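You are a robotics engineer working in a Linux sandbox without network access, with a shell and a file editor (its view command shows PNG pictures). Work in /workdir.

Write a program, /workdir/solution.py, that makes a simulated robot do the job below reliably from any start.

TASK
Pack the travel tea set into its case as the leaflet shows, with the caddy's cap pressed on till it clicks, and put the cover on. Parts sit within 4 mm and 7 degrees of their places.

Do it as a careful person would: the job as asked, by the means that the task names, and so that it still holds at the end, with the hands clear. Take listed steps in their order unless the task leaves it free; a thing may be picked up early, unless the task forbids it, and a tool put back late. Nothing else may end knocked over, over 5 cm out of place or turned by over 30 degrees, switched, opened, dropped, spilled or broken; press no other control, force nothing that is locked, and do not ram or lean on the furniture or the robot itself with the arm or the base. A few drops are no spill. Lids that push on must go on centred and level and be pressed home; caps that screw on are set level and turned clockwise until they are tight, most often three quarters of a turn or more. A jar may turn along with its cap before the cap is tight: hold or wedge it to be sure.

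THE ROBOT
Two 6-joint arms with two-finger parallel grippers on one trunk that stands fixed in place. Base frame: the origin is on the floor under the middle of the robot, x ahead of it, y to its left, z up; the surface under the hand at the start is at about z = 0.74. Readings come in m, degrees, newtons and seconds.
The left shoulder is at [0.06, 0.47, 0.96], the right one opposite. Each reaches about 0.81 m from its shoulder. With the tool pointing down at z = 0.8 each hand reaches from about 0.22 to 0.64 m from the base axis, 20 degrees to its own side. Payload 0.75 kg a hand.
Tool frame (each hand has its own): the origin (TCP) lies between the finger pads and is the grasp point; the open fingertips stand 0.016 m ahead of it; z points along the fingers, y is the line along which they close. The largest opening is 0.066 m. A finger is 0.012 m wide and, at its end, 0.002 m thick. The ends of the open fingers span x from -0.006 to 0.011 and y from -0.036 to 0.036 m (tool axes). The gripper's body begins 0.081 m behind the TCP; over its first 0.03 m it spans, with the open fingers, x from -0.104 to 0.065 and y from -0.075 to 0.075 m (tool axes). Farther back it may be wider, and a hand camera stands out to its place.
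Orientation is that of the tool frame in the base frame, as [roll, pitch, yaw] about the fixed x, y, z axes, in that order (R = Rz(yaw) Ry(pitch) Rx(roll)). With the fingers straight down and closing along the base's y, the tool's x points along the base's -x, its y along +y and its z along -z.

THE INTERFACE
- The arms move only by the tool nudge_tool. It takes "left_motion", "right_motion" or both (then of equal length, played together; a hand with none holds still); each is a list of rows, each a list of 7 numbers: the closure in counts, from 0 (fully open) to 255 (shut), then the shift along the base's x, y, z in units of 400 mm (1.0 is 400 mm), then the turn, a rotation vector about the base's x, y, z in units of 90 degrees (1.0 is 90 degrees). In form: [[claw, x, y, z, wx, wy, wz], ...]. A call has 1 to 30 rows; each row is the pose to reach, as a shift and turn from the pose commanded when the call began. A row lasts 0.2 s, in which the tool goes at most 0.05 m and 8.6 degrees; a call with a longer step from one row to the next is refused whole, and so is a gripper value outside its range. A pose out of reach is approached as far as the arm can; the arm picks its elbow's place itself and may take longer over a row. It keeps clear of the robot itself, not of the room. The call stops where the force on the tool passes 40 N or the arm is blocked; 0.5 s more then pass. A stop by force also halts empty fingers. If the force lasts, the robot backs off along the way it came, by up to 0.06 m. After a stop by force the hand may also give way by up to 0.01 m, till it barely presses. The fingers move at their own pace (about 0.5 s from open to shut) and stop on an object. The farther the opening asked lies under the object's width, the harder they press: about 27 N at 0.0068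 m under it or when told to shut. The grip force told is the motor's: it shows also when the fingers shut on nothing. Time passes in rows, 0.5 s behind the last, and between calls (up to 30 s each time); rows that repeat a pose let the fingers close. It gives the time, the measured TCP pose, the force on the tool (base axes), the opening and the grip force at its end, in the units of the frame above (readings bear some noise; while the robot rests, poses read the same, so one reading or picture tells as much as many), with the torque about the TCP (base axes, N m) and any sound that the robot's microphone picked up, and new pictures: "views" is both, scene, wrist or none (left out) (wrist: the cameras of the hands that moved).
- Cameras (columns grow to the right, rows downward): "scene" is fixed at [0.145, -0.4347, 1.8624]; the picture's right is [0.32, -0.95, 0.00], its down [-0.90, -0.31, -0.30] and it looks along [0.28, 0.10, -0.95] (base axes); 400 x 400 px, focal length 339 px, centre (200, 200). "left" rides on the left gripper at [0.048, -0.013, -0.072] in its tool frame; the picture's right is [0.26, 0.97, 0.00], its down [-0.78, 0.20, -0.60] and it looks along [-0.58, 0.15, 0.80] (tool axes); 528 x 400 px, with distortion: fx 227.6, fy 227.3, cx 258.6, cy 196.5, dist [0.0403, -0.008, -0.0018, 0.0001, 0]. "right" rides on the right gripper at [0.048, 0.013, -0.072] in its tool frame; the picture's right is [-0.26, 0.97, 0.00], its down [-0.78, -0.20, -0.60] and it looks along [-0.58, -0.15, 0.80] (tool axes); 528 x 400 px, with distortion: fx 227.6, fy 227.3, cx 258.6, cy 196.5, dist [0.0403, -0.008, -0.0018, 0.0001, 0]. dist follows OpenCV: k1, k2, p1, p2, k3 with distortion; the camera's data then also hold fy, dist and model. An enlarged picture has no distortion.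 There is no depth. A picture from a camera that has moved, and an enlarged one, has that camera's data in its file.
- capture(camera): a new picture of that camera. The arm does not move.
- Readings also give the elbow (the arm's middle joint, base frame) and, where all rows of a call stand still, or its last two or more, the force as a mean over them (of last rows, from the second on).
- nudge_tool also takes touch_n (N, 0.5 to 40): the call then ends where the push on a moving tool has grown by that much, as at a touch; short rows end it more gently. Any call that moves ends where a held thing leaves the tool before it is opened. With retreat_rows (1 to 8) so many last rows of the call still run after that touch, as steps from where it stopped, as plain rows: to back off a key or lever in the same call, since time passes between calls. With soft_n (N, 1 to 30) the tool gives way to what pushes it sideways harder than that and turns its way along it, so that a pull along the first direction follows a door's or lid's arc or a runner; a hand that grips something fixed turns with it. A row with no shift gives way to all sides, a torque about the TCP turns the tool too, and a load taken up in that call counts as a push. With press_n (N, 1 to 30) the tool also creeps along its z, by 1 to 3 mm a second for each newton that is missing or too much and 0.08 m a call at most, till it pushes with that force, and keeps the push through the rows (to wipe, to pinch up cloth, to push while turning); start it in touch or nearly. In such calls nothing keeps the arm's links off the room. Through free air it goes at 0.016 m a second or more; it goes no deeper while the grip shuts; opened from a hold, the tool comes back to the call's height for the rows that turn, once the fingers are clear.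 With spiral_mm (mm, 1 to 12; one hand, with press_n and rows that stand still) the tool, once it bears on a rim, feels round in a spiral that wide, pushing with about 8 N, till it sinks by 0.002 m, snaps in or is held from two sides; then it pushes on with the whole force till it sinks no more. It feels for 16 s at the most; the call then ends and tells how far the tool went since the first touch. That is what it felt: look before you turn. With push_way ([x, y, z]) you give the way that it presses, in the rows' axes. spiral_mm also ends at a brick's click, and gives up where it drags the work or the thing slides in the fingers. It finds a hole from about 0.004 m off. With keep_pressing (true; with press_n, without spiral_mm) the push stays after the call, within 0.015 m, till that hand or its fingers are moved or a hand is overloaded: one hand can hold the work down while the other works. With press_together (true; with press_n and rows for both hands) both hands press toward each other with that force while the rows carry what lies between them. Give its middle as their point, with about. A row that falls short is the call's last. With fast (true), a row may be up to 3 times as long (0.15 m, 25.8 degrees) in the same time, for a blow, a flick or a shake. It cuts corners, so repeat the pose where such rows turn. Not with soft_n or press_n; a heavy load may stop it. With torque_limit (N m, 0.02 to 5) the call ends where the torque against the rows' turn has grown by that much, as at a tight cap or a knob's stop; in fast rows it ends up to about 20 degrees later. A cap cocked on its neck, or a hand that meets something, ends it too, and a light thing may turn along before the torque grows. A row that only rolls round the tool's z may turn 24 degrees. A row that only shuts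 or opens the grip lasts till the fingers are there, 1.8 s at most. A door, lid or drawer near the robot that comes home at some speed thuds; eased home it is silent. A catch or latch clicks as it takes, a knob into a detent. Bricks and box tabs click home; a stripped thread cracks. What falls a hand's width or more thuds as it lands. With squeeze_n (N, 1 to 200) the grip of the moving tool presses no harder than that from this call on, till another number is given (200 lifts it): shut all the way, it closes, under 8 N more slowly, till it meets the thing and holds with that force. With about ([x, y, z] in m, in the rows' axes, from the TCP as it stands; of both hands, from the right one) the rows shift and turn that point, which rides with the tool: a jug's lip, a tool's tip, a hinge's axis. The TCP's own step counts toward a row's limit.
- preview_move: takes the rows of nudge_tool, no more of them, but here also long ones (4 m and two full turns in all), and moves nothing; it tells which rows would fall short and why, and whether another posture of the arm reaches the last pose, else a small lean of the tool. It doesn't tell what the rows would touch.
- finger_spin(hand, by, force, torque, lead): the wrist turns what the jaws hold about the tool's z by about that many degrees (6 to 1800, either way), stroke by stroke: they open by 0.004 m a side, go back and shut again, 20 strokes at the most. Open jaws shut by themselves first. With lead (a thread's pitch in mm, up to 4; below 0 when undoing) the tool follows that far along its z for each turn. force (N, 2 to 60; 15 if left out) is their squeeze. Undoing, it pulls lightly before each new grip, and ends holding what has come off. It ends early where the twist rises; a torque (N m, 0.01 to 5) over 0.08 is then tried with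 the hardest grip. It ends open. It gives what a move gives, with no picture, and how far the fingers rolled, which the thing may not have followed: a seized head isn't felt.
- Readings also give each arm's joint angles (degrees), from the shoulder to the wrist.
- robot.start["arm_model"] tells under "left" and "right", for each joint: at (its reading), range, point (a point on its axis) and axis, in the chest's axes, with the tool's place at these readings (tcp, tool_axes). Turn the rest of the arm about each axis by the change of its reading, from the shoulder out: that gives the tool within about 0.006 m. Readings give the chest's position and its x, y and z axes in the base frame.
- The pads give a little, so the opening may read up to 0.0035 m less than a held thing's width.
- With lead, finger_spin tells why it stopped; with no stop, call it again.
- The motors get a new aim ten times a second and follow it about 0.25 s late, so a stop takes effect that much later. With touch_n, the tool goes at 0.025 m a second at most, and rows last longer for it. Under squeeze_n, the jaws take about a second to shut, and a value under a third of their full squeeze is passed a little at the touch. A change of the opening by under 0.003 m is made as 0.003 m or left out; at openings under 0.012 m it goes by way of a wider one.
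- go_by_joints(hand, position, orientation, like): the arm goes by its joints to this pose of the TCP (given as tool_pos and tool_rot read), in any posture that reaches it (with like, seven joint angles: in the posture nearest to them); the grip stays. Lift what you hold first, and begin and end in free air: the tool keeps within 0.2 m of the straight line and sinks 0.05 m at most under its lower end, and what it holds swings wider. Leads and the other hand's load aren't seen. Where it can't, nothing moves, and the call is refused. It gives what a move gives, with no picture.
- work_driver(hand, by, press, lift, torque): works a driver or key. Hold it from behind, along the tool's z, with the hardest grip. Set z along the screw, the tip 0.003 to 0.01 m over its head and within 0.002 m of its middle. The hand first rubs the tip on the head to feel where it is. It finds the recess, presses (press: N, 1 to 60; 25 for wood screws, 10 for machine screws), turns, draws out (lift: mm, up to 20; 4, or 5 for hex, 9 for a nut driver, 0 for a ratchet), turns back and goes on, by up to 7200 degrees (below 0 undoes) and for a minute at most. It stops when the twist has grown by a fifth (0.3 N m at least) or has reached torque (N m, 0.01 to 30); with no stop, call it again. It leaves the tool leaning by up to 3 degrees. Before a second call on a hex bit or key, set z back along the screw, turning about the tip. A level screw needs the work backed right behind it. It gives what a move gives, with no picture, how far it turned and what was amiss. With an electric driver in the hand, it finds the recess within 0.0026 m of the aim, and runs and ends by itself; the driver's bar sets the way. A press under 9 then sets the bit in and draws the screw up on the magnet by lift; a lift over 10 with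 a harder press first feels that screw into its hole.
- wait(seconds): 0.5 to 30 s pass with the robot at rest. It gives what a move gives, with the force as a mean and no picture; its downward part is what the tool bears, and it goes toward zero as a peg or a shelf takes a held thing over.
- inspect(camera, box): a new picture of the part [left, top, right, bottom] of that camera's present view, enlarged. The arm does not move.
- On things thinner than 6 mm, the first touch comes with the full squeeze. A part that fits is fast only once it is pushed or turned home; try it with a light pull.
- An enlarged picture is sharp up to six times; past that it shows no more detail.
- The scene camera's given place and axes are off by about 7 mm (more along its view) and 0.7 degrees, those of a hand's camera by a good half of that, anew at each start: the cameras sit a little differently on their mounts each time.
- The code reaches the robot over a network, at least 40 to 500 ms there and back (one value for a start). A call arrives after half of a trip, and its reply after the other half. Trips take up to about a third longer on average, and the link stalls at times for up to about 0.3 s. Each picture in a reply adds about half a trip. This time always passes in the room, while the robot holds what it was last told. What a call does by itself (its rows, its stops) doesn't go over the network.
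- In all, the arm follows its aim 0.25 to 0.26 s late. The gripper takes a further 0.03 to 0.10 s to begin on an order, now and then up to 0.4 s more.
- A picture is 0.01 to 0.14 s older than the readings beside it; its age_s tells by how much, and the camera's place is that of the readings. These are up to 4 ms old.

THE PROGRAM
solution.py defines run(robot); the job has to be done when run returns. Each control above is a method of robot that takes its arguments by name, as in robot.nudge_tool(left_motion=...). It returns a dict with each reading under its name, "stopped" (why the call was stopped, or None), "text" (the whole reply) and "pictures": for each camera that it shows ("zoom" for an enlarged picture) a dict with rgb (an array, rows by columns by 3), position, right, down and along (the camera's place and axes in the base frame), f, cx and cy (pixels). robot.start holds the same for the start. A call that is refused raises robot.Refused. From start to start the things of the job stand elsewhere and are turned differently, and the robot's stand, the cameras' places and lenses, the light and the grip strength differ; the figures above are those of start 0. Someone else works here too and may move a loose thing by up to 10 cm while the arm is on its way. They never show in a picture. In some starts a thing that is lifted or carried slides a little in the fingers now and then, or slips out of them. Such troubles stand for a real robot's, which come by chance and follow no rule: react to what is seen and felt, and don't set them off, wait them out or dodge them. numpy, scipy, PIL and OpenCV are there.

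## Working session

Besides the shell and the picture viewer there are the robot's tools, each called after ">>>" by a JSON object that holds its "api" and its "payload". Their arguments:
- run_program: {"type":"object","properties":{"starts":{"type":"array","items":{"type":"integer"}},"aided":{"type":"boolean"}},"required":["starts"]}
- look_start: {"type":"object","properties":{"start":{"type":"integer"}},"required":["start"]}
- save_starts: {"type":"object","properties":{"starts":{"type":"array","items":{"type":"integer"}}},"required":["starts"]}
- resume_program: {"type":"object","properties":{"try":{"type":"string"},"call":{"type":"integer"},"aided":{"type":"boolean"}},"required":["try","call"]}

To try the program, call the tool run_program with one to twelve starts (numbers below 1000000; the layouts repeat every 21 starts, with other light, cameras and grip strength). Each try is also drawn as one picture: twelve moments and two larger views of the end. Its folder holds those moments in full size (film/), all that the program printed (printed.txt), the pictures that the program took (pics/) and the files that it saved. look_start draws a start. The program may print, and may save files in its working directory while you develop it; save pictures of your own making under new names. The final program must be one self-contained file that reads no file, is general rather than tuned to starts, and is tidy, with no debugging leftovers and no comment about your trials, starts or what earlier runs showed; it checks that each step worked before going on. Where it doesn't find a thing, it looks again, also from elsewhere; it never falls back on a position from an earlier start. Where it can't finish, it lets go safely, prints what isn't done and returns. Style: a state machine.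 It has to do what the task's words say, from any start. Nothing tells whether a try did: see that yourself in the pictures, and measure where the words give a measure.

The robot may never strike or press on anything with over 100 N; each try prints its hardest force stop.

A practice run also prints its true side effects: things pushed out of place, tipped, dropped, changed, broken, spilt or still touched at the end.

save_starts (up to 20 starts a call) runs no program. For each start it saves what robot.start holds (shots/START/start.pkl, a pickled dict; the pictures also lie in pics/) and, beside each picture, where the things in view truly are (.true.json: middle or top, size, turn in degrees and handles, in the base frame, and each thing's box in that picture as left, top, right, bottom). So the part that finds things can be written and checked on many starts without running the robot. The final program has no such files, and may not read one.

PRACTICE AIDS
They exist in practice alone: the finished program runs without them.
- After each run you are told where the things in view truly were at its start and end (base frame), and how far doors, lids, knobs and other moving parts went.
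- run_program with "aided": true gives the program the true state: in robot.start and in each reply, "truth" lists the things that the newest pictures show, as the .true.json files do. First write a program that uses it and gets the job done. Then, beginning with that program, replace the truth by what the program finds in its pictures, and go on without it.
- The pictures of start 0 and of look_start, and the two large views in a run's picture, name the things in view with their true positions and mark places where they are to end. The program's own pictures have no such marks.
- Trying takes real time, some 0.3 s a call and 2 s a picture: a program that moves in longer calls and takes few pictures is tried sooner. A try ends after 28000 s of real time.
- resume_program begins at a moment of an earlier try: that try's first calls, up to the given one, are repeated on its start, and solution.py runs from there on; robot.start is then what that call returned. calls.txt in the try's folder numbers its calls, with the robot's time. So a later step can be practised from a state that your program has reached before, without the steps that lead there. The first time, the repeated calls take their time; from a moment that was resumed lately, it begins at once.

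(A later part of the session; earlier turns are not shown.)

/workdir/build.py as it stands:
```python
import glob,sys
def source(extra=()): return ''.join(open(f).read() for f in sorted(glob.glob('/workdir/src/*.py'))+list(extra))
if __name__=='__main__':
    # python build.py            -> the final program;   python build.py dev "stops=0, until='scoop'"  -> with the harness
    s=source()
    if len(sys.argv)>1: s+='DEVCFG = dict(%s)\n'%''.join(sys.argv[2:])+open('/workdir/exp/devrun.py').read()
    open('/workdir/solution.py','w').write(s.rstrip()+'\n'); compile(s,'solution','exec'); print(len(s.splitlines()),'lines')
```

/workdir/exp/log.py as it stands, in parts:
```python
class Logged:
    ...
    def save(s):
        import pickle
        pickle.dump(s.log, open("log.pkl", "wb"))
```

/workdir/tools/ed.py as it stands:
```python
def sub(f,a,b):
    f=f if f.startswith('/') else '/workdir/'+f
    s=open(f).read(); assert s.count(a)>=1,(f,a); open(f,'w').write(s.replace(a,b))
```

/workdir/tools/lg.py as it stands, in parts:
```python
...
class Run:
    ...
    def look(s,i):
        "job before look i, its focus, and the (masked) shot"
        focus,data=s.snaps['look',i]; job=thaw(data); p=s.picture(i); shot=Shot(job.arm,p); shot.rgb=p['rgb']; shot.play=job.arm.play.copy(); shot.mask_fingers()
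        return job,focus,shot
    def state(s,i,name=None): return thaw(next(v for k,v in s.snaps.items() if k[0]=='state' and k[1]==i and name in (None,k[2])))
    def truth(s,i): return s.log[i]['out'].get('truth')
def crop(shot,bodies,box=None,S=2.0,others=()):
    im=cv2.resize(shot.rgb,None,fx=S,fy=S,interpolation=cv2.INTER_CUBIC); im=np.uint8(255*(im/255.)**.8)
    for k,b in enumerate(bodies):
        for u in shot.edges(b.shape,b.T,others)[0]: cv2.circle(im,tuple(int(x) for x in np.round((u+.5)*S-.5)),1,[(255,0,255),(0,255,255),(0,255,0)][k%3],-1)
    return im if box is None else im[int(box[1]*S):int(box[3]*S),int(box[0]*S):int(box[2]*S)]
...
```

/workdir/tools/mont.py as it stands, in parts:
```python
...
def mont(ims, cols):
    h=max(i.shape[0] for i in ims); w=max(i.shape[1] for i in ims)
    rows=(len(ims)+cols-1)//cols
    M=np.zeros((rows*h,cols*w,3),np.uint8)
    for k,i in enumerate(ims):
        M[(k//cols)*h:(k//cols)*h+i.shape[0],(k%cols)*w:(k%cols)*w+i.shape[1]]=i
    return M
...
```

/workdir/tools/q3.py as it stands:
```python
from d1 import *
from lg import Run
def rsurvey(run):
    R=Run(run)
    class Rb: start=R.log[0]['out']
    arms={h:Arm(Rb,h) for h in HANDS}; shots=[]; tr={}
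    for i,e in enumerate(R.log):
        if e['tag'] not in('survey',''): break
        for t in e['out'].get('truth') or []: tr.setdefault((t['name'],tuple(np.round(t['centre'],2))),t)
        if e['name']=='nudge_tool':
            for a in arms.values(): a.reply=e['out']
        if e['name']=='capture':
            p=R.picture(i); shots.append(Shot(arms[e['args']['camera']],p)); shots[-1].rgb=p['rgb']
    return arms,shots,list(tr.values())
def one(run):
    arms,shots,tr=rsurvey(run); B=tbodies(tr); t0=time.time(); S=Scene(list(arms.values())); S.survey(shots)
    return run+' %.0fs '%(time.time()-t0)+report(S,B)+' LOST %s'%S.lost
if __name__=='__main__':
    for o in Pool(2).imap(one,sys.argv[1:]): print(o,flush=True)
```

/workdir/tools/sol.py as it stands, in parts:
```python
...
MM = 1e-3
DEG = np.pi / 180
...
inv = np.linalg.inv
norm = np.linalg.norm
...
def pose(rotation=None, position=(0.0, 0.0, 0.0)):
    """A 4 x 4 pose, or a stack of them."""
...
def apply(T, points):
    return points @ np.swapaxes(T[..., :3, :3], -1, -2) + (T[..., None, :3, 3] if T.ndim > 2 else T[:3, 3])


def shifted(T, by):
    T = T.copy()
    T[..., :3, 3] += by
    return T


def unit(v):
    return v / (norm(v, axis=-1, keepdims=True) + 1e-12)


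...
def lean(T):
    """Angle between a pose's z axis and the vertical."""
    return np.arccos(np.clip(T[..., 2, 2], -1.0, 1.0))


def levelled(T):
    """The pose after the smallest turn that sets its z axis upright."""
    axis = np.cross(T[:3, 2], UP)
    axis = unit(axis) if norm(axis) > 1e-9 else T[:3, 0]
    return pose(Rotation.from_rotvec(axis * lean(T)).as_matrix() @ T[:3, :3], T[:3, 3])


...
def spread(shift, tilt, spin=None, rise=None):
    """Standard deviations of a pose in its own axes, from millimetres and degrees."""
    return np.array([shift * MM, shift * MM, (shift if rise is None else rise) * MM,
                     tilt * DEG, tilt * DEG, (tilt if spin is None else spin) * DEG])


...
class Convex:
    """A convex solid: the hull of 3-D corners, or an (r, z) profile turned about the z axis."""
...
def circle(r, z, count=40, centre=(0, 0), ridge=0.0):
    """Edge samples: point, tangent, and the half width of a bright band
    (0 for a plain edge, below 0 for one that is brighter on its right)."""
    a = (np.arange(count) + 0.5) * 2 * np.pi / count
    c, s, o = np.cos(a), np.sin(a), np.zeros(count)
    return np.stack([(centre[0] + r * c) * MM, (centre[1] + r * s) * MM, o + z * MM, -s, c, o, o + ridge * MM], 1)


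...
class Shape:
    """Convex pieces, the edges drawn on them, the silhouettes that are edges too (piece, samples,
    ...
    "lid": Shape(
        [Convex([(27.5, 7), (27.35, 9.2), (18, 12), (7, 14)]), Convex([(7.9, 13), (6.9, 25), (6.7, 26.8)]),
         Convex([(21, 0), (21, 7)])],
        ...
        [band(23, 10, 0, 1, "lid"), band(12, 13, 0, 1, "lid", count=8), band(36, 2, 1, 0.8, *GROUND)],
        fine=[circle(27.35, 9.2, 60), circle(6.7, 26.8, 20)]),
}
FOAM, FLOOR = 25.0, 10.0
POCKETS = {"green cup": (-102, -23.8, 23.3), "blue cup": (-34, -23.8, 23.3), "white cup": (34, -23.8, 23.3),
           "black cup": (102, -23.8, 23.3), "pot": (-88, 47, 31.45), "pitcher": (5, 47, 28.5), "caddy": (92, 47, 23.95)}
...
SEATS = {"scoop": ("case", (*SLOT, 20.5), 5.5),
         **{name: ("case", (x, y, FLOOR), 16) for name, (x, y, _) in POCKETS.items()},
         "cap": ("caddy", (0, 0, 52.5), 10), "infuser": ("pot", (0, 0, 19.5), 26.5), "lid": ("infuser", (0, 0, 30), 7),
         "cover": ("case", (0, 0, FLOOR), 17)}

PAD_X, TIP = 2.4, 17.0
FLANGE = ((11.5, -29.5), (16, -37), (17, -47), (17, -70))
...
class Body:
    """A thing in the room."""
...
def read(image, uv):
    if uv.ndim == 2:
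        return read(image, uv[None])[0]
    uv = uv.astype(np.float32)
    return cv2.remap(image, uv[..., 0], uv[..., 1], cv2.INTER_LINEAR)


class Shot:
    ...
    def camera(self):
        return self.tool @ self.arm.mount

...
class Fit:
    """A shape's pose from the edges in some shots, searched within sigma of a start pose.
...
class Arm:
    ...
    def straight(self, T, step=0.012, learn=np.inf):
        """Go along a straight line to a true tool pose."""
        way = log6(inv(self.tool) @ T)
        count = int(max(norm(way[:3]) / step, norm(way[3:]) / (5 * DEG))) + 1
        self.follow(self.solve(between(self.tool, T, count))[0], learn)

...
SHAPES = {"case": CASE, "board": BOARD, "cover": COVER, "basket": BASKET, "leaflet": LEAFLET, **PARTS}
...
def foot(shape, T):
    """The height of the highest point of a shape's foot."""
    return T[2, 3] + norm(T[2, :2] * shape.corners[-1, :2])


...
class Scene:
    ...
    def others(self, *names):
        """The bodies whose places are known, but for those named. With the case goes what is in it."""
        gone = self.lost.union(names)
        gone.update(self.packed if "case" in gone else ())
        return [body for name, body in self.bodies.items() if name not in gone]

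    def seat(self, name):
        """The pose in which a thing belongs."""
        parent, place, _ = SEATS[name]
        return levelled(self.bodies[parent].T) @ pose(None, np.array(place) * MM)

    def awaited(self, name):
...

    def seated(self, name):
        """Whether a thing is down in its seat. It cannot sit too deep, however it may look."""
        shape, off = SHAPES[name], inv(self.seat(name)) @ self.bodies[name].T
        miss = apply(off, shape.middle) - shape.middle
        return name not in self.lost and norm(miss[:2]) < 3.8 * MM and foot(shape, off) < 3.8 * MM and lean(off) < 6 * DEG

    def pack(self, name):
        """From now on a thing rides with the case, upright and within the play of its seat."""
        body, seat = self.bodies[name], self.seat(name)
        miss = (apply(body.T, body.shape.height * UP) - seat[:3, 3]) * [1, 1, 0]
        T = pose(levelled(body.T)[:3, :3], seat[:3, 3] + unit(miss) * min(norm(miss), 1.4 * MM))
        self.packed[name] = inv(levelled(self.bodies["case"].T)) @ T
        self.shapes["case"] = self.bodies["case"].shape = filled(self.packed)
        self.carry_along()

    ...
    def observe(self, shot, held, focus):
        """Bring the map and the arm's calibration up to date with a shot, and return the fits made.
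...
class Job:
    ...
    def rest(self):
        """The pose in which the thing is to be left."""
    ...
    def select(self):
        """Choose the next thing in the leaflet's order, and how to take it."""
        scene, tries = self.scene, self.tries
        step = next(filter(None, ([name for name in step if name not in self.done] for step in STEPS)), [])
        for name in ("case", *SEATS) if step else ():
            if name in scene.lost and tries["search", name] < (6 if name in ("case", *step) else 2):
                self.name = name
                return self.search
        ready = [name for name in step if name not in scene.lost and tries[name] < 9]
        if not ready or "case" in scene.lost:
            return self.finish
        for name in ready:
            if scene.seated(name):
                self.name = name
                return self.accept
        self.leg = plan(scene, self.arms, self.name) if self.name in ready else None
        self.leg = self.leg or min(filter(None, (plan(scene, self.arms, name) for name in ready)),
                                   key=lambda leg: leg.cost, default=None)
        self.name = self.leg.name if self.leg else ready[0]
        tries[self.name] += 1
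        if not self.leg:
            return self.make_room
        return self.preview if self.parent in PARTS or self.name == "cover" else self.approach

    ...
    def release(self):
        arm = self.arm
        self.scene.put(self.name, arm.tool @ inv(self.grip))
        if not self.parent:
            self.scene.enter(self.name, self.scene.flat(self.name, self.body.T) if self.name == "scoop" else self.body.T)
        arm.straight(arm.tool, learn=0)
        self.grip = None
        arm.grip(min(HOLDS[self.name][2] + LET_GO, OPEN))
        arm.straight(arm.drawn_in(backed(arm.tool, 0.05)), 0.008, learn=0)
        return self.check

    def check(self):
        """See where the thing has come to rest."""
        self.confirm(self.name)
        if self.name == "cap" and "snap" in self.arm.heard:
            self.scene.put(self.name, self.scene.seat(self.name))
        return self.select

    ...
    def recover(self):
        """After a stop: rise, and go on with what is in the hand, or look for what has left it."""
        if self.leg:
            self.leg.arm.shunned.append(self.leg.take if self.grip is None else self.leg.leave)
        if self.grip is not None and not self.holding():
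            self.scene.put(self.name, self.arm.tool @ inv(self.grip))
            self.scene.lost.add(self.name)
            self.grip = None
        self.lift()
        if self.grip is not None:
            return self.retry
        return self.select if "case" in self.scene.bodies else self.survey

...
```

```bash
cd /workdir; cat src/a_core.py src/c_view.py src/d_map.py
```

```text
"""Pack the travel tea set into its case in the leaflet's order and put the cover on.

The hand cameras fit the edges of known shapes. The same fits calibrate both arms, so that
things can be set down to about a millimetre. A state machine (see Job) takes each part from
where it lies to its place, by way of a free spot on the table where one arm cannot do both.
"""
import collections
import copy
import dataclasses
import functools
import itertools

import cv2
import numpy as np
from scipy.linalg import block_diag
from scipy.spatial import ConvexHull
from scipy.spatial.transform import Rotation

MM = 1e-3
DEG = np.pi / 180
UP = np.array([0.0, 0.0, 1.0])
HANDS = ("left", "right")
inv = np.linalg.inv
norm = np.linalg.norm


# ---------------------------------------------------------------- poses

def pose(rotation=None, position=(0.0, 0.0, 0.0)):
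    """A 4 x 4 pose, or a stack of them."""
    rotation = np.eye(3) if rotation is None else np.asarray(rotation)
    position = np.asarray(position, float)
    T = np.zeros(np.broadcast_shapes(rotation.shape[:-2], position.shape[:-1]) + (4, 4))
    T[..., :3, :3], T[..., :3, 3], T[..., 3, 3] = rotation, position, 1.0
    return T


def turn(axis, angle):
    """Rotation about the x, y or z axis (0, 1, 2) by an angle or an array of angles."""
    c, s = np.cos(angle), np.sin(angle)
    i, j = (axis + 1) % 3, (axis + 2) % 3
    R = np.zeros(np.shape(angle) + (3, 3))
    R[..., axis, axis], R[..., i, i], R[..., j, j], R[..., j, i], R[..., i, j] = 1.0, c, c, s, -s
    return R


def exp6(x):
    return pose(Rotation.from_rotvec(x[..., 3:]).as_matrix(), x[..., :3])


def log6(T):
    return np.r_[T[:3, 3], Rotation.from_matrix(T[:3, :3]).as_rotvec()]


def apply(T, points):
    return points @ np.swapaxes(T[..., :3, :3], -1, -2) + (T[..., None, :3, 3] if T.ndim > 2 else T[:3, 3])


def shifted(T, by):
    T = T.copy()
    T[..., :3, 3] += by
    return T


def unit(v):
    return v / (norm(v, axis=-1, keepdims=True) + 1e-12)


def heading(T):
    return np.arctan2(T[1, 0], T[0, 0])


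def lean(T):
    """Angle between a pose's z axis and the vertical."""
    return np.arccos(np.clip(T[..., 2, 2], -1.0, 1.0))


def levelled(T):
    """The pose after the smallest turn that sets its z axis upright."""
    axis = np.cross(T[:3, 2], UP)
    axis = unit(axis) if norm(axis) > 1e-9 else T[:3, 0]
    return pose(Rotation.from_rotvec(axis * lean(T)).as_matrix() @ T[:3, :3], T[:3, 3])


def pointing(azimuth, tilt=0.0, roll=0.0):
    """Tool rotation with the fingers leaning from straight down toward an azimuth."""
    return turn(2, azimuth) @ turn(1, np.pi - tilt) @ turn(2, roll)


def between(A, B, count):
    """Poses on the straight way from A to B, A left out."""
    share = np.arange(1, count + 1)[:, None] / count
    rotvec = Rotation.from_matrix(B[:3, :3] @ A[:3, :3].T).as_rotvec()
    return pose(Rotation.from_rotvec(share * rotvec).as_matrix() @ A[:3, :3],
                A[:3, 3] + share * (B[:3, 3] - A[:3, 3]))


def spread(shift, tilt, spin=None, rise=None):
    """Standard deviations of a pose in its own axes, from millimetres and degrees."""
    return np.array([shift * MM, shift * MM, (shift if rise is None else rise) * MM,
                     tilt * DEG, tilt * DEG, (tilt if spin is None else spin) * DEG])


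def twists(axes, points, T):
    """How a pose moves, in its own axes, when turned about each of some axes."""
    return np.c_[np.cross(axes, T[:3, 3] - points) @ T[:3, :3], axes @ T[:3, :3]].T


def frame_twists(frame, T):
    """How a pose moves, in its own axes, when shifted along and turned about a frame's axes."""
    slides = np.r_[T[:3, :3].T @ frame[:3, :3], np.zeros((3, 3))]
    return np.c_[slides, twists(frame[:3, :3].T, frame[:3, 3], T)]


# ---------------------------------------------------------------- arm kinematics

UPPER_ARM, FOREARM, HAND_LENGTH, ELBOW_SET = 0.30594, 0.3, 0.1997, np.arctan2(0.06, 0.3)
REACH = 0.6
JOINT_LOW = np.array([-110, -70, 27.3, -110, 14, -168]) * DEG
JOINT_SLACK = np.array([5, 5, 6.5, 10, 6, 6]) * DEG
JOINT_HIGH = np.array([110, 71.2, 160, 110, 120, 168]) * DEG


def chain(base, q):
    """Tool pose, joint axes and points on them for waist, shoulder, elbow and three wrist angles."""
    q = np.moveaxis(np.asarray(q), -1, 0)
    shoulder, waist = base[:3, 3], base[:3, :3] @ turn(2, q[0])
    elbow = shoulder + UPPER_ARM * (waist @ turn(1, q[1] + ELBOW_SET))[..., 2]
    forearm = waist @ turn(1, q[1] + q[2])
    wrist = elbow + FOREARM * forearm[..., 2]
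    rolled = forearm @ turn(2, q[3])
    R = rolled @ turn(1, q[4]) @ turn(2, q[5])
    axes = [waist[..., 2], waist[..., 1], waist[..., 1], forearm[..., 2], rolled[..., 1], R[..., 2]]
    points = [shoulder + 0 * elbow, shoulder + 0 * elbow, elbow, wrist, wrist, wrist]
    return pose(R, wrist + HAND_LENGTH * R[..., 2]), np.stack(axes, -2), np.stack(points, -2)


def joints(base, T):
    """Elbow-up joint angles for tool poses; a pose out of reach gives a straight elbow."""
    T = inv(base) @ T
    R = T[..., :3, :3]
    d = T[..., :3, 3] - HAND_LENGTH * R[..., 2]
    far = norm(d, axis=-1)
    waist = np.arctan2(d[..., 1], d[..., 0])
    bend = np.arccos(np.clip((far ** 2 - UPPER_ARM ** 2 - FOREARM ** 2) / (2 * UPPER_ARM * FOREARM), -1, 1))
    upper = (np.arctan2(norm(d[..., :2], axis=-1), d[..., 2])
             - np.arctan2(FOREARM * np.sin(bend), UPPER_ARM + FOREARM * np.cos(bend)))
    M = np.swapaxes(turn(2, waist) @ turn(1, upper + bend), -1, -2) @ R
    return np.stack([waist, upper - ELBOW_SET, bend + ELBOW_SET, np.arctan2(M[..., 1, 2], M[..., 0, 2]),
                     np.arccos(np.clip(M[..., 2, 2], -1, 1)), np.arctan2(M[..., 2, 1], -M[..., 2, 0])], -1)


# ---------------------------------------------------------------- pictures and edge fitting

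GAMMA, CLOSE_BY = 2.2, 0.15


def camera_pose(picture):
    u, _, v = np.linalg.svd(np.stack([picture["right"], picture["down"], picture["along"]], 1))
    return pose(u @ v, picture["position"])


def read(image, uv):
    if uv.ndim == 2:
        return read(image, uv[None])[0]
    uv = uv.astype(np.float32)
    return cv2.remap(image, uv[..., 0], uv[..., 1], cv2.INTER_LINEAR)


class Shot:
    """A hand camera's picture, with the joint readings and the opening that go with it."""

    def __init__(self, arm, picture):
        self.arm, self.fingers, self.play, self.cached = arm, fingers(arm.width), np.zeros(6), (None, None)
        self.q = joints(arm.given_base, camera_pose(picture) @ inv(arm.given_mount))
        self.focal = np.float32([picture["f"], picture["fy"]])
        self.centre = np.float32([picture["cx"], picture["cy"]]) - 0.5
        self.distortion = np.float32(picture["dist"])
        self.light = cv2.GaussianBlur(picture["rgb"].astype(np.float32) ** GAMMA, (0, 0), 0.7)
        self.colour, self.paints = np.log(self.light ** (1 / GAMMA) + 12) @ TINTS, {}
        self.open = np.zeros(self.light.shape[:2], np.uint8)
        self.open[2:-2, 2:-2] = 255

    @property
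    def tool(self):
        q = self.q + self.arm.offset + self.play
        key = q.tobytes() + self.arm.base.tobytes()
        if key != self.cached[0]:
            self.cached = key, chain(self.arm.base, q)[0]
        return self.cached[1]

    @property
    def camera(self):
        return self.tool @ self.arm.mount

    def mask(self, shape, T):
        """Leave out the pixels that a shape hides, and return them."""
        mask = np.zeros_like(self.open)
        for piece in shape.pieces:
            hull = cv2.convexHull(self.pixels(apply(inv(self.camera) @ T, piece.points)).astype(np.float32))
            cv2.fillConvexPoly(mask, np.round(hull).astype(np.int32), 255)
        self.open[cv2.dilate(mask, np.ones((7, 7))) > 0] = 0
        return mask

    def mask_fingers(self):
        """Leave out the fingers, and take their grey as the colour reference."""
        inside = self.colour[cv2.erode(self.mask(self.fingers, self.tool), np.ones((9, 9))) > 0]
        self.colour -= np.median(inside[inside[:, 0] <= np.percentile(inside[:, 0], 75)], axis=0)

    def painted(self, paints):
        """A picture of how well each pixel fits any of some paints (0 to 255)."""
        for name in set(paints) - set(self.paints):
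            off = np.square((self.colour - PAINTS[name][:3]) / PAINTS[name][3:]) @ np.float32([1, 1, 1]) / 7
            self.paints[name] = (255 / (1 + off * off * off)).astype(np.uint8)
        return functools.reduce(np.maximum, (self.paints[name] for name in paints))

    def pixels(self, P):
        """Pixel places of points given in the camera's frame."""
        depth = np.maximum(P[..., 2], MM)
        x, y = np.clip(P[..., 0] / depth, -9, 9), np.clip(P[..., 1] / depth, -9, 9)
        k1, k2, p1, p2, k3 = self.distortion
        r = np.minimum(x * x + y * y, 3.0)
        gain = 1 + r * (k1 + r * (k2 + r * k3)) + 2 * p1 * y + 2 * p2 * x
        return np.stack([x * gain + p2 * r, y * gain + p1 * r], -1) * self.focal + self.centre

    def shows(self, points):
        """Which points of the room lie in the open part of the picture."""
        uv = self.pixels(apply(inv(self.camera), points)).round().astype(int)
        return self.open[np.clip(uv[..., 1], 0, len(self.open) - 1), np.clip(uv[..., 0], 0, len(self.open[0]) - 1)] > 0

    def samples(self, shape, T, others):
        """A shape's visible drawn edges, and its silhouettes where they keep clear of those."""
        camera, fallen = self.camera, lean(T) > 35 * DEG
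        seen, eye = inv(camera) @ T, apply(inv(T), camera[:3, 3])
        parts = [lip(shape.fine, eye) if fallen or norm(eye - shape.middle) < CLOSE_BY else shape.edges]
        for piece, count, low, high in shape.outlines:
            P, tangents = piece.outline(eye, count)
            parts.append(np.c_[P, tangents, np.zeros(count)][fallen | (P[:, 2] > low * MM) & (P[:, 2] < high * MM)])
        rows = np.concatenate(parts)
        some = np.flatnonzero(self.shows(apply(T, rows[:, :3])))
        some = some[~hidden(camera[:3, 3], apply(T, rows[some, :3]), [Body("", shape.walls, T)], -0.6 * MM)]
        P, drawn = apply(seen, rows[some, :3]), some < len(parts[0])
        uv = self.pixels(P)
        apart = norm(uv[:, None] - uv[drawn], axis=2).min(1, initial=np.inf)
        rows = rows[some[drawn | (apart > 3 + 0.4 / np.maximum(P[:, 2], 0.05))]]
        return rows[~hidden(camera[:3, 3], apply(T, rows[:, :3]), others, 1.5 * MM)]

    def edges(self, shape, T, others):
        """A shape's visible edge samples: pixel, normal, band half width, and slope by pose."""
        inside = [Body(body.name, body.shape, T @ body.T) for body in shape.contents]
        rows = self.samples(shape, T, [*others, *inside])
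        for body, placed in zip(shape.contents, inside):
            own = self.samples(body.shape, placed.T, [*others, Body("", shape, T), *(set(inside) - {placed})])
            rows = np.r_[rows, np.c_[apply(body.T, own[:, :3]), own[:, 3:6] @ body.T[:3, :3].T, own[:, 6]]]
        T = inv(self.camera) @ T
        P = apply(T, rows[:, :3])
        uv = self.pixels(P)
        tangent = unit(self.pixels(P + 1e-4 * rows[:, 3:6] @ T[:3, :3].T) - uv)
        normal = np.stack([tangent[:, 1], -tangent[:, 0]], 1)
        slope = np.stack([((self.pixels(P + 1e-5 * T[:3, k]) - uv) * normal).sum(1) / 1e-5 for k in range(3)], 1)
        return uv, normal, rows[:, 6] * norm(slope, axis=1), np.c_[slope, np.cross(rows[:, :3], slope)]

    def response(self, uv, normal, band, offsets):
        """How much like an edge, or like a bright band, the picture is along each normal."""
        tangent = normal[:, None, ::-1] * [-1, 1]
        at = uv[:, None] + offsets[:, None] * normal[:, None]

        def colours(by):
            there = at + by[:, None, None] * normal[:, None]
            return sum(read(self.light, there + k * tangent) for k in (-1, 0, 1)) / 3

        reach = np.where(band > 0, band * 1.3 + 1.2, 1.0)
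        before, after = colours(-reach), colours(reach)
        level = GAMMA * ((before + after).mean(1, keepdims=True) / 2 + 16 ** GAMMA)
        strength = norm((after - before) / level, axis=2)
        strength[(band[:, None] < 0) & ((after - before).sum(2) > 0)] *= 0.2
        if (band > 0).any():
            middle = (colours(-0.4 * band) + colours(0.4 * band)) / 2
            rise, fall = (np.maximum((middle - side) / level @ np.float32([0.3, 0.45, 0.75]), 0) for side in (before, after))
            strength = np.where(band[:, None] > 0, np.minimum(rise, fall) + 0.3 * np.sqrt(rise * fall), strength)
        sides = reach[:, None, None] * normal[:, None]
        return strength * (read(self.open, at - sides) > 250) * (read(self.open, at + sides) > 250)


def hidden(eye, P, bodies, margin):
    """Which points lie behind any of the bodies, grown by a margin, as seen from an eye."""
    result = np.zeros(len(P), bool)
    far = norm(P - eye, axis=1)
    rays = (P - eye) / far[:, None]
    for body in bodies:
        middle = body.middle - eye
        nearest = rays @ middle
        half = np.sqrt(np.maximum((body.shape.size + 3 * MM) ** 2 - (middle @ middle - nearest ** 2), 0))
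        end = np.minimum(nearest + half, far - (MM if margin < 0 else 5 * MM))
        some = np.flatnonzero((half > 0) & (end > nearest - half) & ~result)
        if len(some):
            at = end[some, None] - np.linspace(0, 1, 16) ** 1.7 * (end - nearest + half)[some, None]
            result[some] = body.gap(eye + rays[some, None] * at[..., None]).min(1) < margin
    return result


class Fit:
    """A shape's pose from the edges in some shots, searched within sigma of a start pose.

    sigma is in the shape's own axes, or in those of a pivot. information is the weight of the
    result and support the share of edges that agree with it.
    """

    DRAWS = np.random.default_rng(0).normal(size=(600, 6)) * np.linspace(0, 1.3, 600)[:, None] ** 0.5

    def __init__(self, shots, shape, start, sigma, others=(), pivot=None):
        self.T, self.information, self.support, self.count = start, np.zeros((6, 6)), 0.0, 0
        self.root = frame_twists(start if pivot is None else pivot, start) * sigma
        for search in (2.2, 0.7, 0.0, 0.0):
            seen = [(shot, shot.edges(shape, self.T, others)) for shot in shots]
            seen = [(shot, edges) for shot, edges in seen if len(edges[0]) > 7]
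            self.count = sum(len(edges[0]) for _, edges in seen)
            if self.count < 12:
                self.support = 0.0
                return
            J = np.concatenate([edges[3] for _, edges in seen])
            width = np.clip(search * np.percentile(norm(J @ self.root, axis=1), 80), 3.0, 30.0)
            offsets = np.arange(-np.ceil(width) - 1, np.ceil(width) + 1.1, 0.5)
            strength = np.concatenate([shot.response(*edges[:3], offsets) for shot, edges in seen]).astype(np.float32)
            x = self._search(strength, offsets, J, self.root * search / 2.2) if width > 3.0 else np.zeros(6)
            self.T = self.T @ exp6(self._refine(strength, offsets, J, log6(inv(start) @ self.T), x))

    def _search(self, strength, offsets, J, root):
        """The small pose change that lays the most samples on edges, by random search."""
        centre, every = np.zeros(6), np.arange(len(J))
        for scale in (1.0, 0.45, 0.2):
            merit = cv2.GaussianBlur(strength / (strength + 0.15), (0, 1), sigmaX=max(1.0, 0.33 * offsets[-1] * scale))
            trials = centre + self.DRAWS * scale
            index = np.clip(np.round((trials @ (J @ root).T - offsets[0]) * 2).astype(int), 0, len(offsets) - 1)
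            centre = trials[(merit[every, index].mean(1) - 0.001 * (trials ** 2).sum(1)).argmax()]
        return root @ centre

    def _refine(self, strength, offsets, J, strayed, x):
        """Robust least squares on the nearest strong edge of each sample."""
        a, b, c = strength[:, :-2], strength[:, 1:-1], strength[:, 2:]
        peak = np.where((b >= a) & (b > c) & (b > 0.04) & (a > 0) & (c > 0), b / (b + 0.15), 0.0)
        place = offsets[1:-1] + 0.25 * np.clip((a - c) / np.minimum(a - 2 * b + c, -1e-6), -1, 1)
        stiffness, every = inv(self.root @ self.root.T), np.arange(len(J))
        blur = np.hypot(0.9, 0.3 * MM * norm(J[:, :3], axis=1))[:, None]
        place, J = place / blur, J / blur
        for tolerance in np.geomspace(max(1.5, offsets[-1] / 5), 1.2, 5):
            miss = place - (J @ x)[:, None]
            best = (peak ** 2 * np.exp(-0.5 * (miss / (1.5 * tolerance)) ** 2)).argmax(1)
            miss, found = miss[every, best], peak[every, best]
            weight = min(1.0, 60 / len(J)) / 0.5 ** 2 * found / (1 + (miss / tolerance) ** 2) ** 2
            self.information = J.T @ (J * weight[:, None])
            x = x + np.linalg.solve(self.information + stiffness, J.T @ (weight * miss) - stiffness @ (strayed + x))
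        self.support = float(np.mean(np.minimum(found / 0.4, 1) * np.exp(-0.5 * miss ** 2)))
        return x


def agreement(shots, patch, poses, others, unseen):
    """For each pose, the share of a patch's visible points that show its paint, or unseen if none shows."""
    points, normals, paints, poses = np.float32(patch[0]), np.float32(patch[1]), patch[2], np.float32(poses)
    P, N = apply(poses, points), normals @ np.swapaxes(poses[:, :3, :3], 1, 2)
    middles, size = P.mean(1), norm(points - points.mean(0), axis=1).max()
    agreed, seen = np.zeros((2, len(poses)))
    for shot in shots:
        camera = shot.camera.astype(np.float32)
        C = (middles - camera[:3, 3]) @ camera[:3, :3]
        some = np.flatnonzero((np.abs(C[:, :2]) < C[:, 2:] * [1.2, 0.9] + 1.5 * size).all(1))
        if len(some):
            rays = P[some] - camera[:3, 3]
            far = np.einsum("ijk,ijk->ij", rays, rays)
            facing = -np.einsum("ijk,ijk->ij", rays, N[some]) / np.sqrt(far)
            uv = shot.pixels((rays.reshape(-1, 3) @ camera[:3, :3]).reshape(rays.shape))
            weight = (read(shot.open, uv) > 250) * np.clip(3 * facing - 0.3, 0, 1) / (0.3 + far / 0.09)
            if others and weight.any():
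                weight[weight > 0] *= ~hidden(camera[:3, 3], P[some][weight > 0], others, 1.5 * MM)
            agreed[some] += (weight * read(shot.painted(paints), uv)).mean(1) / 255
            seen[some] += weight.mean(1)
    return (agreed + 0.08 * unseen) / (seen + 0.08)


def likeness(shots, patches, poses, others=()):
    """For each pose, how well the colours in the shots agree with some patches (0 to 1).
    Of many poses, only the better ones are tried on the later patches."""
    score, left = np.ones(len(poses)), np.arange(len(poses))
    for later, patch in enumerate(patches):
        left = left[np.argsort(-score[left])[:max(300, len(left) // 5)]] if later else left
        for chunk in np.array_split(left, len(left) // 8000 + 1):
            score[chunk] *= agreement(shots, patch, poses[chunk], others, 0.45 if later else 0.25) + 0.05
    result = np.zeros(len(poses))
    result[left] = score[left] ** (1 / len(patches)) - 0.05
    return result


# ---------------------------------------------------------------- the map and the arms' calibration

JOINT_DOUBT = np.array([1.5, 0.7, 0.7, 3.5, 2.0, 2.0]) * DEG
MOUNT_DOUBT = spread(3.5, 0.45, rise=6.0)
BASE_DOUBT = np.array([5 * MM, 3 * MM, 2.5 * MM, 0.25 * DEG, 0.25 * DEG, 0.25 * DEG])
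PLAY_DOUBT = np.array([0.05, 0.07, 0.08, 0.15, 0.15, 0.15]) * DEG
MODEL_DOUBT = spread(0.25, 0.15)


def sighting(shot, body, fit):
    """What a fit tells: a body's pose (or, for None, the hand's own) in the camera's frame, and its weight."""
    information = inv(inv(fit.information + 1e-3 * np.eye(6)) + np.diag(MODEL_DOUBT ** 2))
    return shot, body, inv(shot.camera) @ fit.T, information


class Map:
    """A filter over the arms' joint offsets, camera mounts and bases, and the bodies' poses.
    Each of these is a key (owner, attribute) with six numbers of doubt."""

    def __init__(self, arms):
        self.mean, self.doubt = {}, np.zeros((0, 0))
        for arm in arms:
            for part, sigma in (("offset", JOINT_DOUBT), ("mount", MOUNT_DOUBT), ("base", BASE_DOUBT)):
                self.assume(arm, sigma, part)

    def assume(self, owner, sigma, part="T"):
        """Forget what was known of a key, and take its present value to be right within sigma."""
        self.mean[owner, part] = getattr(owner, part)
        self.doubt = np.pad(self.doubt, (0, 6 * len(self.mean) - len(self.doubt)))
        slot = 6 * list(self.mean).index((owner, part)) + np.arange(6)
        self.doubt[slot], self.doubt[:, slot] = 0.0, 0.0
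        self.doubt[slot, slot] = sigma ** 2

    def loosen(self, body, sigma):
        """Allow for a body having moved by about sigma."""
        slot = 6 * list(self.mean).index((body, "T")) + np.arange(6)
        self.doubt[slot, slot] += sigma ** 2

    def solve(self, sightings, keep=False):
        """Robust least squares over some sightings. Only with keep do they count from now on."""
        shots = list(dict.fromkeys(entry[0] for entry in sightings))
        mean = {**self.mean, **{(shot, "play"): np.zeros(6) for shot in shots}}
        slot = {key: 6 * i + np.arange(6) for i, key in enumerate(mean)}
        prior = block_diag(inv(self.doubt), *[np.diag(PLAY_DOUBT ** -2.0)] * len(shots))
        for _ in range(3):
            strayed = [log6(inv(value) @ getattr(*key)) if value.ndim == 2 else getattr(*key) - value
                       for key, value in mean.items()]
            H, g = prior.copy(), prior @ np.concatenate(strayed)
            chains = {shot: chain(shot.arm.base, shot.q + shot.arm.offset + shot.play) for shot in shots}
            for shot, body, seen, information in sightings:
                arm, (tool, axes, points) = shot.arm, chains[shot]
                camera, T = tool @ arm.mount, tool if body is None else body.T
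                J = {(arm, "mount"): -frame_twists(camera, T)}
                if body is not None:
                    J[arm, "offset"] = J[shot, "play"] = -twists(axes, points, T)
                    J[arm, "base"], J[body, "T"] = -frame_twists(arm.base, T), np.eye(6)
                index, J = np.concatenate([slot[key] for key in J]), np.hstack(list(J.values()))
                error = log6(inv(camera @ seen) @ T)
                weight = information / np.sqrt(1 + error @ information @ error / 12)
                H[np.ix_(index, index)] += J.T @ weight @ J
                g[index] += J.T @ weight @ error
            for key, step in zip(mean, -np.linalg.solve(H, g).reshape(-1, 6)):
                value = getattr(*key)
                setattr(*key, value @ exp6(step) if value.ndim == 2 else value + step)
        if keep:
            self.mean = {key: getattr(*key) for key in self.mean}
            self.doubt = inv(H)[:len(self.doubt), :len(self.doubt)]
```

```bash
cd /workdir/tools; cat > r21.py <<'E'
from lg import *
import sys
ims=[]
for run in sys.argv[1:]:
    R=Run(run); print(run)
    for k in R.snaps:
        if k[0]=='state' and k[2]=='accept':
            j=R.state(k[1],k[2]); n=j.name
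            if n not in('pot','infuser','lid'): continue
            i=max(i for i in range(k[1]+1) if R.log[i]['name']=='capture')
            job,focus,shot=R.look(i); S=job.scene
            S.observe(shot,None,focus)
            b=S.bodies[n]; C=levelled(S.bodies['case'].T)
            tr=R.truth(i); c=[t for t in tr if t['name']=='fitted tea case'][0]; t=[t for t in tr if NAMES.get(t['name'])==n][0]
            true=((np.array(t['centre'])-c['centre'])@C[:3,:3])[:2]/MM-POCKETS['pot'][:2]
            f=lambda T: apply(inv(C),apply(T,b.shape.middle))[:2]/MM-POCKETS['pot'][:2]
            flat=S.flat(n,b.T); flat[2,3]=S.seat(n)[2,3]
            fit=Fit([shot],b.shape,flat,spread(2,0.1,rise=0.15),S.others(n))
            print('  ',i,n,'true',true.round(1),'free',(f(b.T)-true).round(1),'z%.1f'%((b.T[2,3]-S.seat(n)[2,3])/MM),'flat',(f(fit.T)-true).round(1),'%.2f'%fit.support, 'd %.0f'%(norm(shot.camera[:3,3]-b.middle)/MM))
            if n=='lid': ims.append(crop(shot,[Body(n,b.shape,fit.T)],(164,60,364,260),2.5,S.others(n)))
save('../out/m1.png',mont(ims,3))
E
python r21.py 020_start13 020_start10 020_start19 020_start11 020_start58
```

```text
020_start13
   516 pot true [ 0.7 -0.7] free [-0.5 -0. ] z0.7 flat [-0.7 -0.2] 0.97 d 149
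   634 infuser true [-1.7 -2.2] free [0.6 0.9] z0.2 flat [0.5 0.9] 0.94 d 157
   690 lid true [-3.5 -2.7] free [-0.9 -0.1] z-1.6 flat [-0.  -0.2] 0.83 d 150
020_start10
   313 pot true [-0.   0.6] free [0.1 0.3] z1.2 flat [-0.   0.5] 0.94 d 149
   459 infuser true [0.1 3.2] free [-0.2 -0.2] z0.3 flat [-0.2 -0.1] 0.89 d 156
   521 lid true [-0.9  4.2] free [-0.   0.4] z-1.4 flat [ 0.1 -0.1] 0.82 d 149
020_start19
   455 pot true [-1.3 -2.5] free [0.2 2.1] z0.3 flat [0.1 2.1] 0.95 d 155
   647 infuser true [-1.6 -3.2] free [1. 1.] z0.4 flat [0.3 1.4] 0.74 d 165
   703 lid true [-1.3 -3.5] free [0.4 1.3] z-1.6 flat [0.9 1.4] 0.78 d 156
020_start11
   454 pot true [-0.1  1.6] free [-0.4  0.1] z0.7 flat [-0.4  0.1] 0.96 d 147
   565 infuser true [2.  1.6] free [-0.6 -0.7] z-0.3 flat [-0.5 -0.8] 0.89 d 153
   627 lid true [2.1 1.9] free [-1.5  0.8] z-1.7 flat [-0.6 -0.8] 0.79 d 151
020_start58
   385 pot true [0.7 1.4] free [-0.5 -0.8] z0.5 flat [-0.6 -0.7] 0.97 d 157
   471 infuser true [-0.4  1.1] free [ 0.5 -0.8] z0.6 flat [ 0.2 -0.4] 0.87 d 163
   529 lid true [-0.3  1.2] free [-0.2 -1.1] z-1.7 flat [-0.2 -1.1] 0.85 d 158
```

View /workdir/out/m1.png

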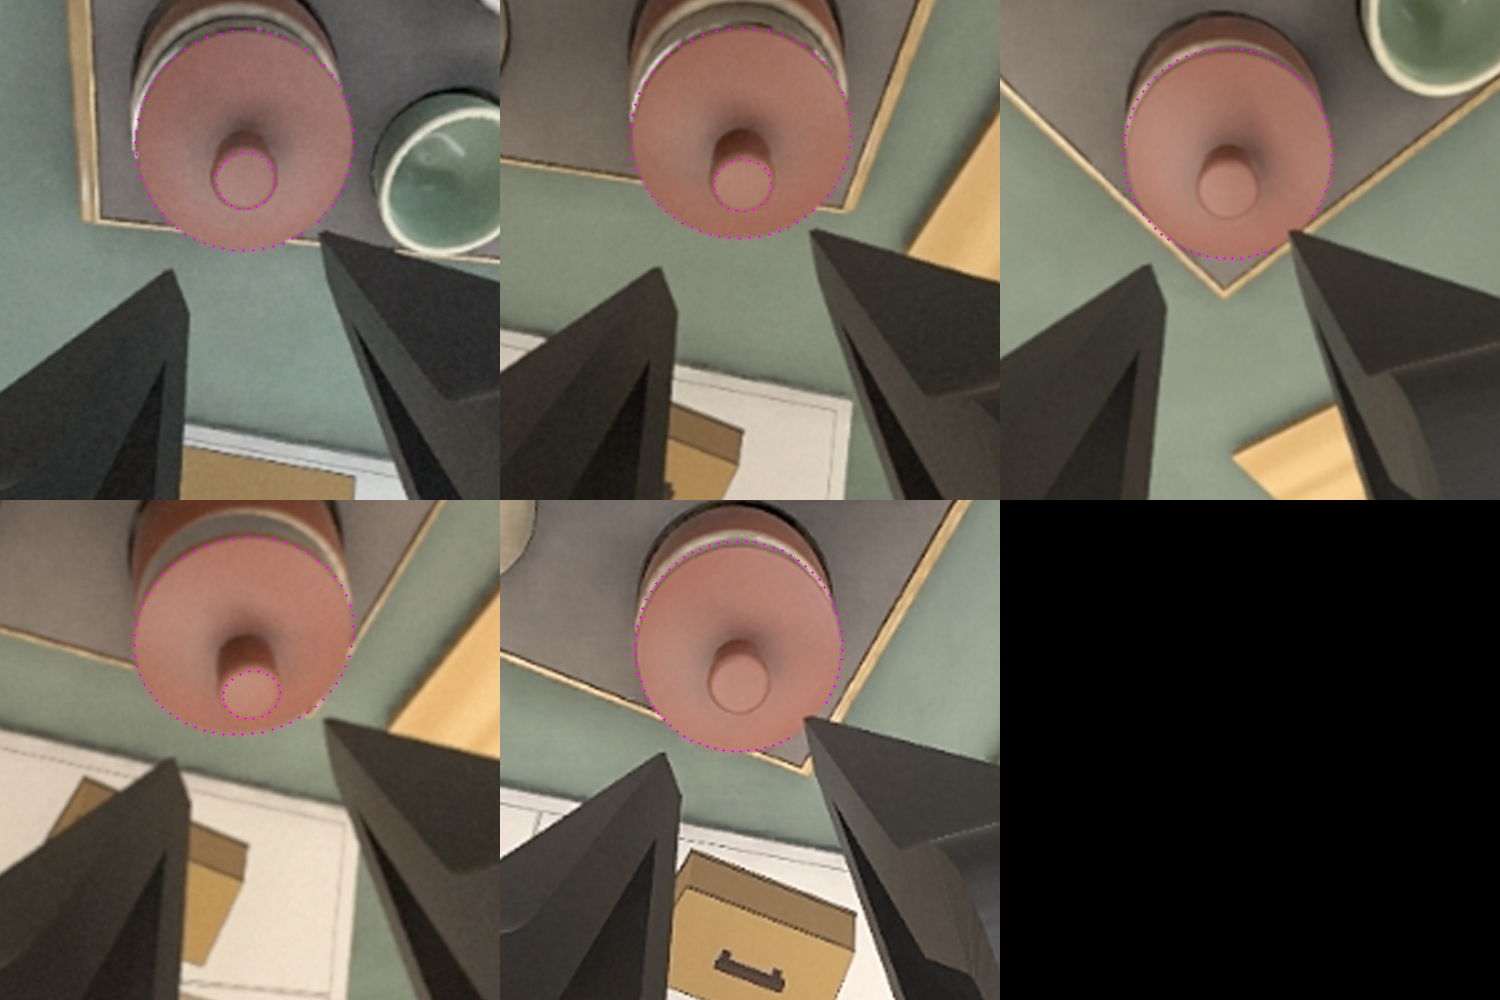

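```bash
cd /workdir/tools; cat > r22.py <<'E'
from lg import *
import sys
data=[]
for run in sys.argv[1:]:
    R=Run(run)
    for k in R.snaps:
        if k[0]=='look' and R.snaps[k][0]=='lid' and R.log[k[1]]['tag'] in('check','approach'):
            job,focus,shot=R.look(k[1]); S=job.scene; S.observe(shot,None,focus); b=S.bodies['lid']
            t=[t for t in R.truth(k[1]) if NAMES.get(t['name'])=='lid'][0]
            if t['tilt']>0 or norm(shot.camera[:3,3]-b.middle)>.17: continue
            flat=S.flat('lid',b.T); data.append((shot,flat,S.others('lid'),flat[2,3]))
print(len(data),[round(d[3],4) for d in data])
for r,z in [(27.35,9.2),(27.1,9.2),(26.9,9.2),(27.35,8.2),(27.5,7.2),(27.5,8),(27.2,8.5),(27.5,9)]:
    sh=Shape([Convex([(min(27.5,r+.15), 7), (r, z), (18, 12), (7, 14)]), Convex([(7.9, 13), (6.9, 25), (6.7, 26.8)]),Convex([(21, 0), (21, 7)])],[], [(0, 72, 0, 30)],[],fine=[circle(r, z, 60), circle(6.7, 26.8, 20)])
    s=[Fit([shot],sh,T,spread(2,0.1,rise=0.15),o).support for shot,T,o,_ in data]
    dz=[(Fit([shot],sh,T,spread(2,0.3,rise=4),o).T[2,3]-T[2,3])/MM for shot,T,o,_ in data]
    print(r,z,'%.3f'%np.mean(s),'dz %.2f +- %.2f'%(np.mean(dz),np.std(dz)), 'seated dz %.2f'%np.mean([d for d,e in zip(dz,data) if e[3]>.78]))
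E
python r22.py 020_start13 020_start10 020_start19 020_start11 020_start58
```

```text
20 [np.float64(0.748), np.float64(0.74), np.float64(0.74), np.float64(0.7995), np.float64(0.748), np.float64(0.748), np.float64(0.748), np.float64(0.7994), np.float64(0.748), np.float64(0.74), np.float64(0.74), np.float64(0.7996), np.float64(0.748), np.float64(0.74), np.float64(0.74), np.float64(0.7995), np.float64(0.748), np.float64(0.748), np.float64(0.748), np.float64(0.7995)]
27.35 9.2 0.827 dz -1.33 +- 0.57 seated dz -1.48
27.1 9.2 0.846 dz -0.09 +- 0.52 seated dz 0.01
26.9 9.2 0.824 dz 0.87 +- 0.58 seated dz 1.03
27.35 8.2 0.808 dz -0.14 +- 0.66 seated dz -0.09
27.5 7.2 0.788 dz 0.53 +- 1.26 seated dz 0.50
27.5 8 0.798 dz -0.58 +- 0.71 seated dz -0.50
27.2 8.5 0.815 dz 0.17 +- 0.57 seated dz 0.31
27.5 9 0.795 dz -1.73 +- 0.57 seated dz -1.72
```

```bash
cd /workdir/tools; cat ed.py; cat > e30.py <<'E'
from ed import *
sub('b_shapes','Convex([(27.5, 7), (27.35, 9.2), (18, 12), (7, 14)])','Convex([(27.3, 7), (27.1, 9.2), (18, 12), (7, 14)])')
sub('b_shapes','fine=[circle(27.35, 9.2, 60)','fine=[circle(27.1, 9.2, 60)')
sub('b_shapes','''         "cover": ("case", (0, 0, FLOOR), 17)}
''','''         "cover": ("case", (0, 0, FLOOR), 17)}
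NESTED = ("infuser", "lid")
''')
sub('a_core','''def heading(T):''','''def capped(v, length):
    return unit(v) * min(norm(v), length)


def heading(T):''')
sub('f_find','''        """The pose in which a thing belongs."""
        parent, place, _ = SEATS[name]
        return levelled(self.bodies[parent].T) @ pose(None, np.array(place) * MM)
''','''        """The pose in which a thing belongs. What nests in the pot has play, and uses it to keep over the pocket."""
        parent, place, _ = SEATS[name]
        T = levelled(self.bodies[parent].T) @ pose(None, np.array(place) * MM)
        return shifted(T, capped((self.seat("pot") - T)[:3, 3] * [1, 1, 0], 1.3 * MM)) if name in NESTED else T
''')
sub('f_find','''    def seated(self, name):
        """Whether a thing is down in its seat. It cannot sit too deep, however it may look."""
        shape, off = SHAPES[name], inv(self.seat(name)) @ self.bodies[name].T
        miss = apply(off, shape.middle) - shape.middle
        return name not in self.lost and norm(miss[:2]) < 3.8 * MM and foot(shape, off) < 3.8 * MM and lean(off) < 6 * DEG
''','''    def seated(self, name, tries):
        """Whether a thing is down in its seat. It cannot sit too deep, however it may look.
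        What has play has to sit closer to the middle, the more so in the first tries."""
        body, off = self.bodies[name], inv(self.seat(name)) @ self.bodies[name].T
        miss = body.middle - self.seat("pot" if name in NESTED else name)[:3, 3]
        limit = min(2.4 + 0.2 * tries, 3.8) if name in NESTED else 3.8
        return norm(miss[:2]) < limit * MM and foot(body.shape, off) < 3.8 * MM and lean(off) < 6 * DEG
''')
sub('f_find','''        T = pose(levelled(body.T)[:3, :3], seat[:3, 3] + unit(miss) * min(norm(miss), 1.4 * MM))
''','''        T = pose(levelled(body.T)[:3, :3], seat[:3, 3] + capped(miss, (2.4 if name in NESTED else 1.4) * MM))
''')
sub('h_job','if scene.seated(name):','if scene.seated(name, tries[name]):')
sub('h_job','''        arm.straight(arm.tool, learn=0)
        self.grip = None
''','''        self.scene.lost.add(self.name)
        arm.straight(arm.tool, learn=0)
        self.grip = None
''')
sub('h_job','''        """See where the thing has come to rest."""
''','''        """See where the thing has come to rest."""
        self.scene.lost.discard(self.name)
''')
E
python e30.py; cd ..; grep -n "seated" src/*.py; python build.py dev "stops=3, blocked=8, calls=1100, wall=2700"; python -c "import solution"; cd tools; timeout 500 python q3.py 020_start11 020_start13 020_start42 2>&1 | tail -50 | cut -c1-200
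```

```text
def sub(f,a,b):
    f=f if f.startswith('/') else '/workdir/'+f
    s=open(f).read(); assert s.count(a)>=1,(f,a); open(f,'w').write(s.replace(a,b))
src/f_find.py:105:    def seated(self, name):
src/h_job.py:177:            if scene.seated(name):
1928 lines
020_start11 45s off[0. 1. 0.] 5 3 cas1 boa1 cov2 bas2 lea3(y-2) sco1 gre0 blu1 whi0(t18-1) bla0 pot1 pit1(t15-0) cad1 cap1 inf1 lid1 LOST set()
020_start13 76s off[ 1. -1. -0.] 17 13 cas2 boa1 cov3 bas3 lea3(y-2) sco1 gre1(t18-1) blu0 whi1 bla1 pot1 pit1 cad1 cap1 inf1 lid0 LOST set()
020_start42 40s off[ 6. -2. -0.] 16 5 cas4 boa1 cov7 bas3 lea6 sco2 gre1 blu1 whi2 bla1 pot2 pit2 cad2 cap1 inf1 lid1 LOST set()Traceback (most recent call last):
  File "/workdir/tools/e30.py", line 2, in <module>
    sub('b_shapes','Convex([(27.5, 7), (27.35, 9.2), (18, 12), (7, 14)])','Convex([(27.3, 7), (27.1, 9.2), (18, 12), (7, 14)])')
    ~~~^^^^^^^^^^^^^^^^^^^^^^^^^^^^^^^^^^^^^^^^^^^^^^^^^^^^^^^^^^^^^^^^^^^^^^^^^^^^^^^^^^^^^^^^^^^^^^^^^^^^^^^^^^^^^^^^^^^^^^^^^
  File "/workdir/tools/ed.py", line 3, in sub
    s=open(f).read(); assert s.count(a)>=1,(f,a); open(f,'w').write(s.replace(a,b))
      ~~~~^^^
FileNotFoundError: [Errno 2] No such file or directory: '/workdir/b_shapes'
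```

```bash
cd /workdir/tools; cat > ed.py <<'E'
import os
def sub(f,a,b):
    f=f if f.startswith('/') else '/workdir/'+f if os.path.exists('/workdir/'+f) else '/workdir/src/'+f+'.py'
    s=open(f).read(); assert s.count(a)>=1,(f,a); open(f,'w').write(s.replace(a,b))
E
python e30.py; cd ..; grep -n "seated" src/*.py; python build.py dev "stops=3, blocked=8, calls=1100, wall=2700"; python -c "import solution"
```

```text
src/f_find.py:106:    def seated(self, name, tries):
src/h_job.py:177:            if scene.seated(name, tries[name]):
1938 lines
```

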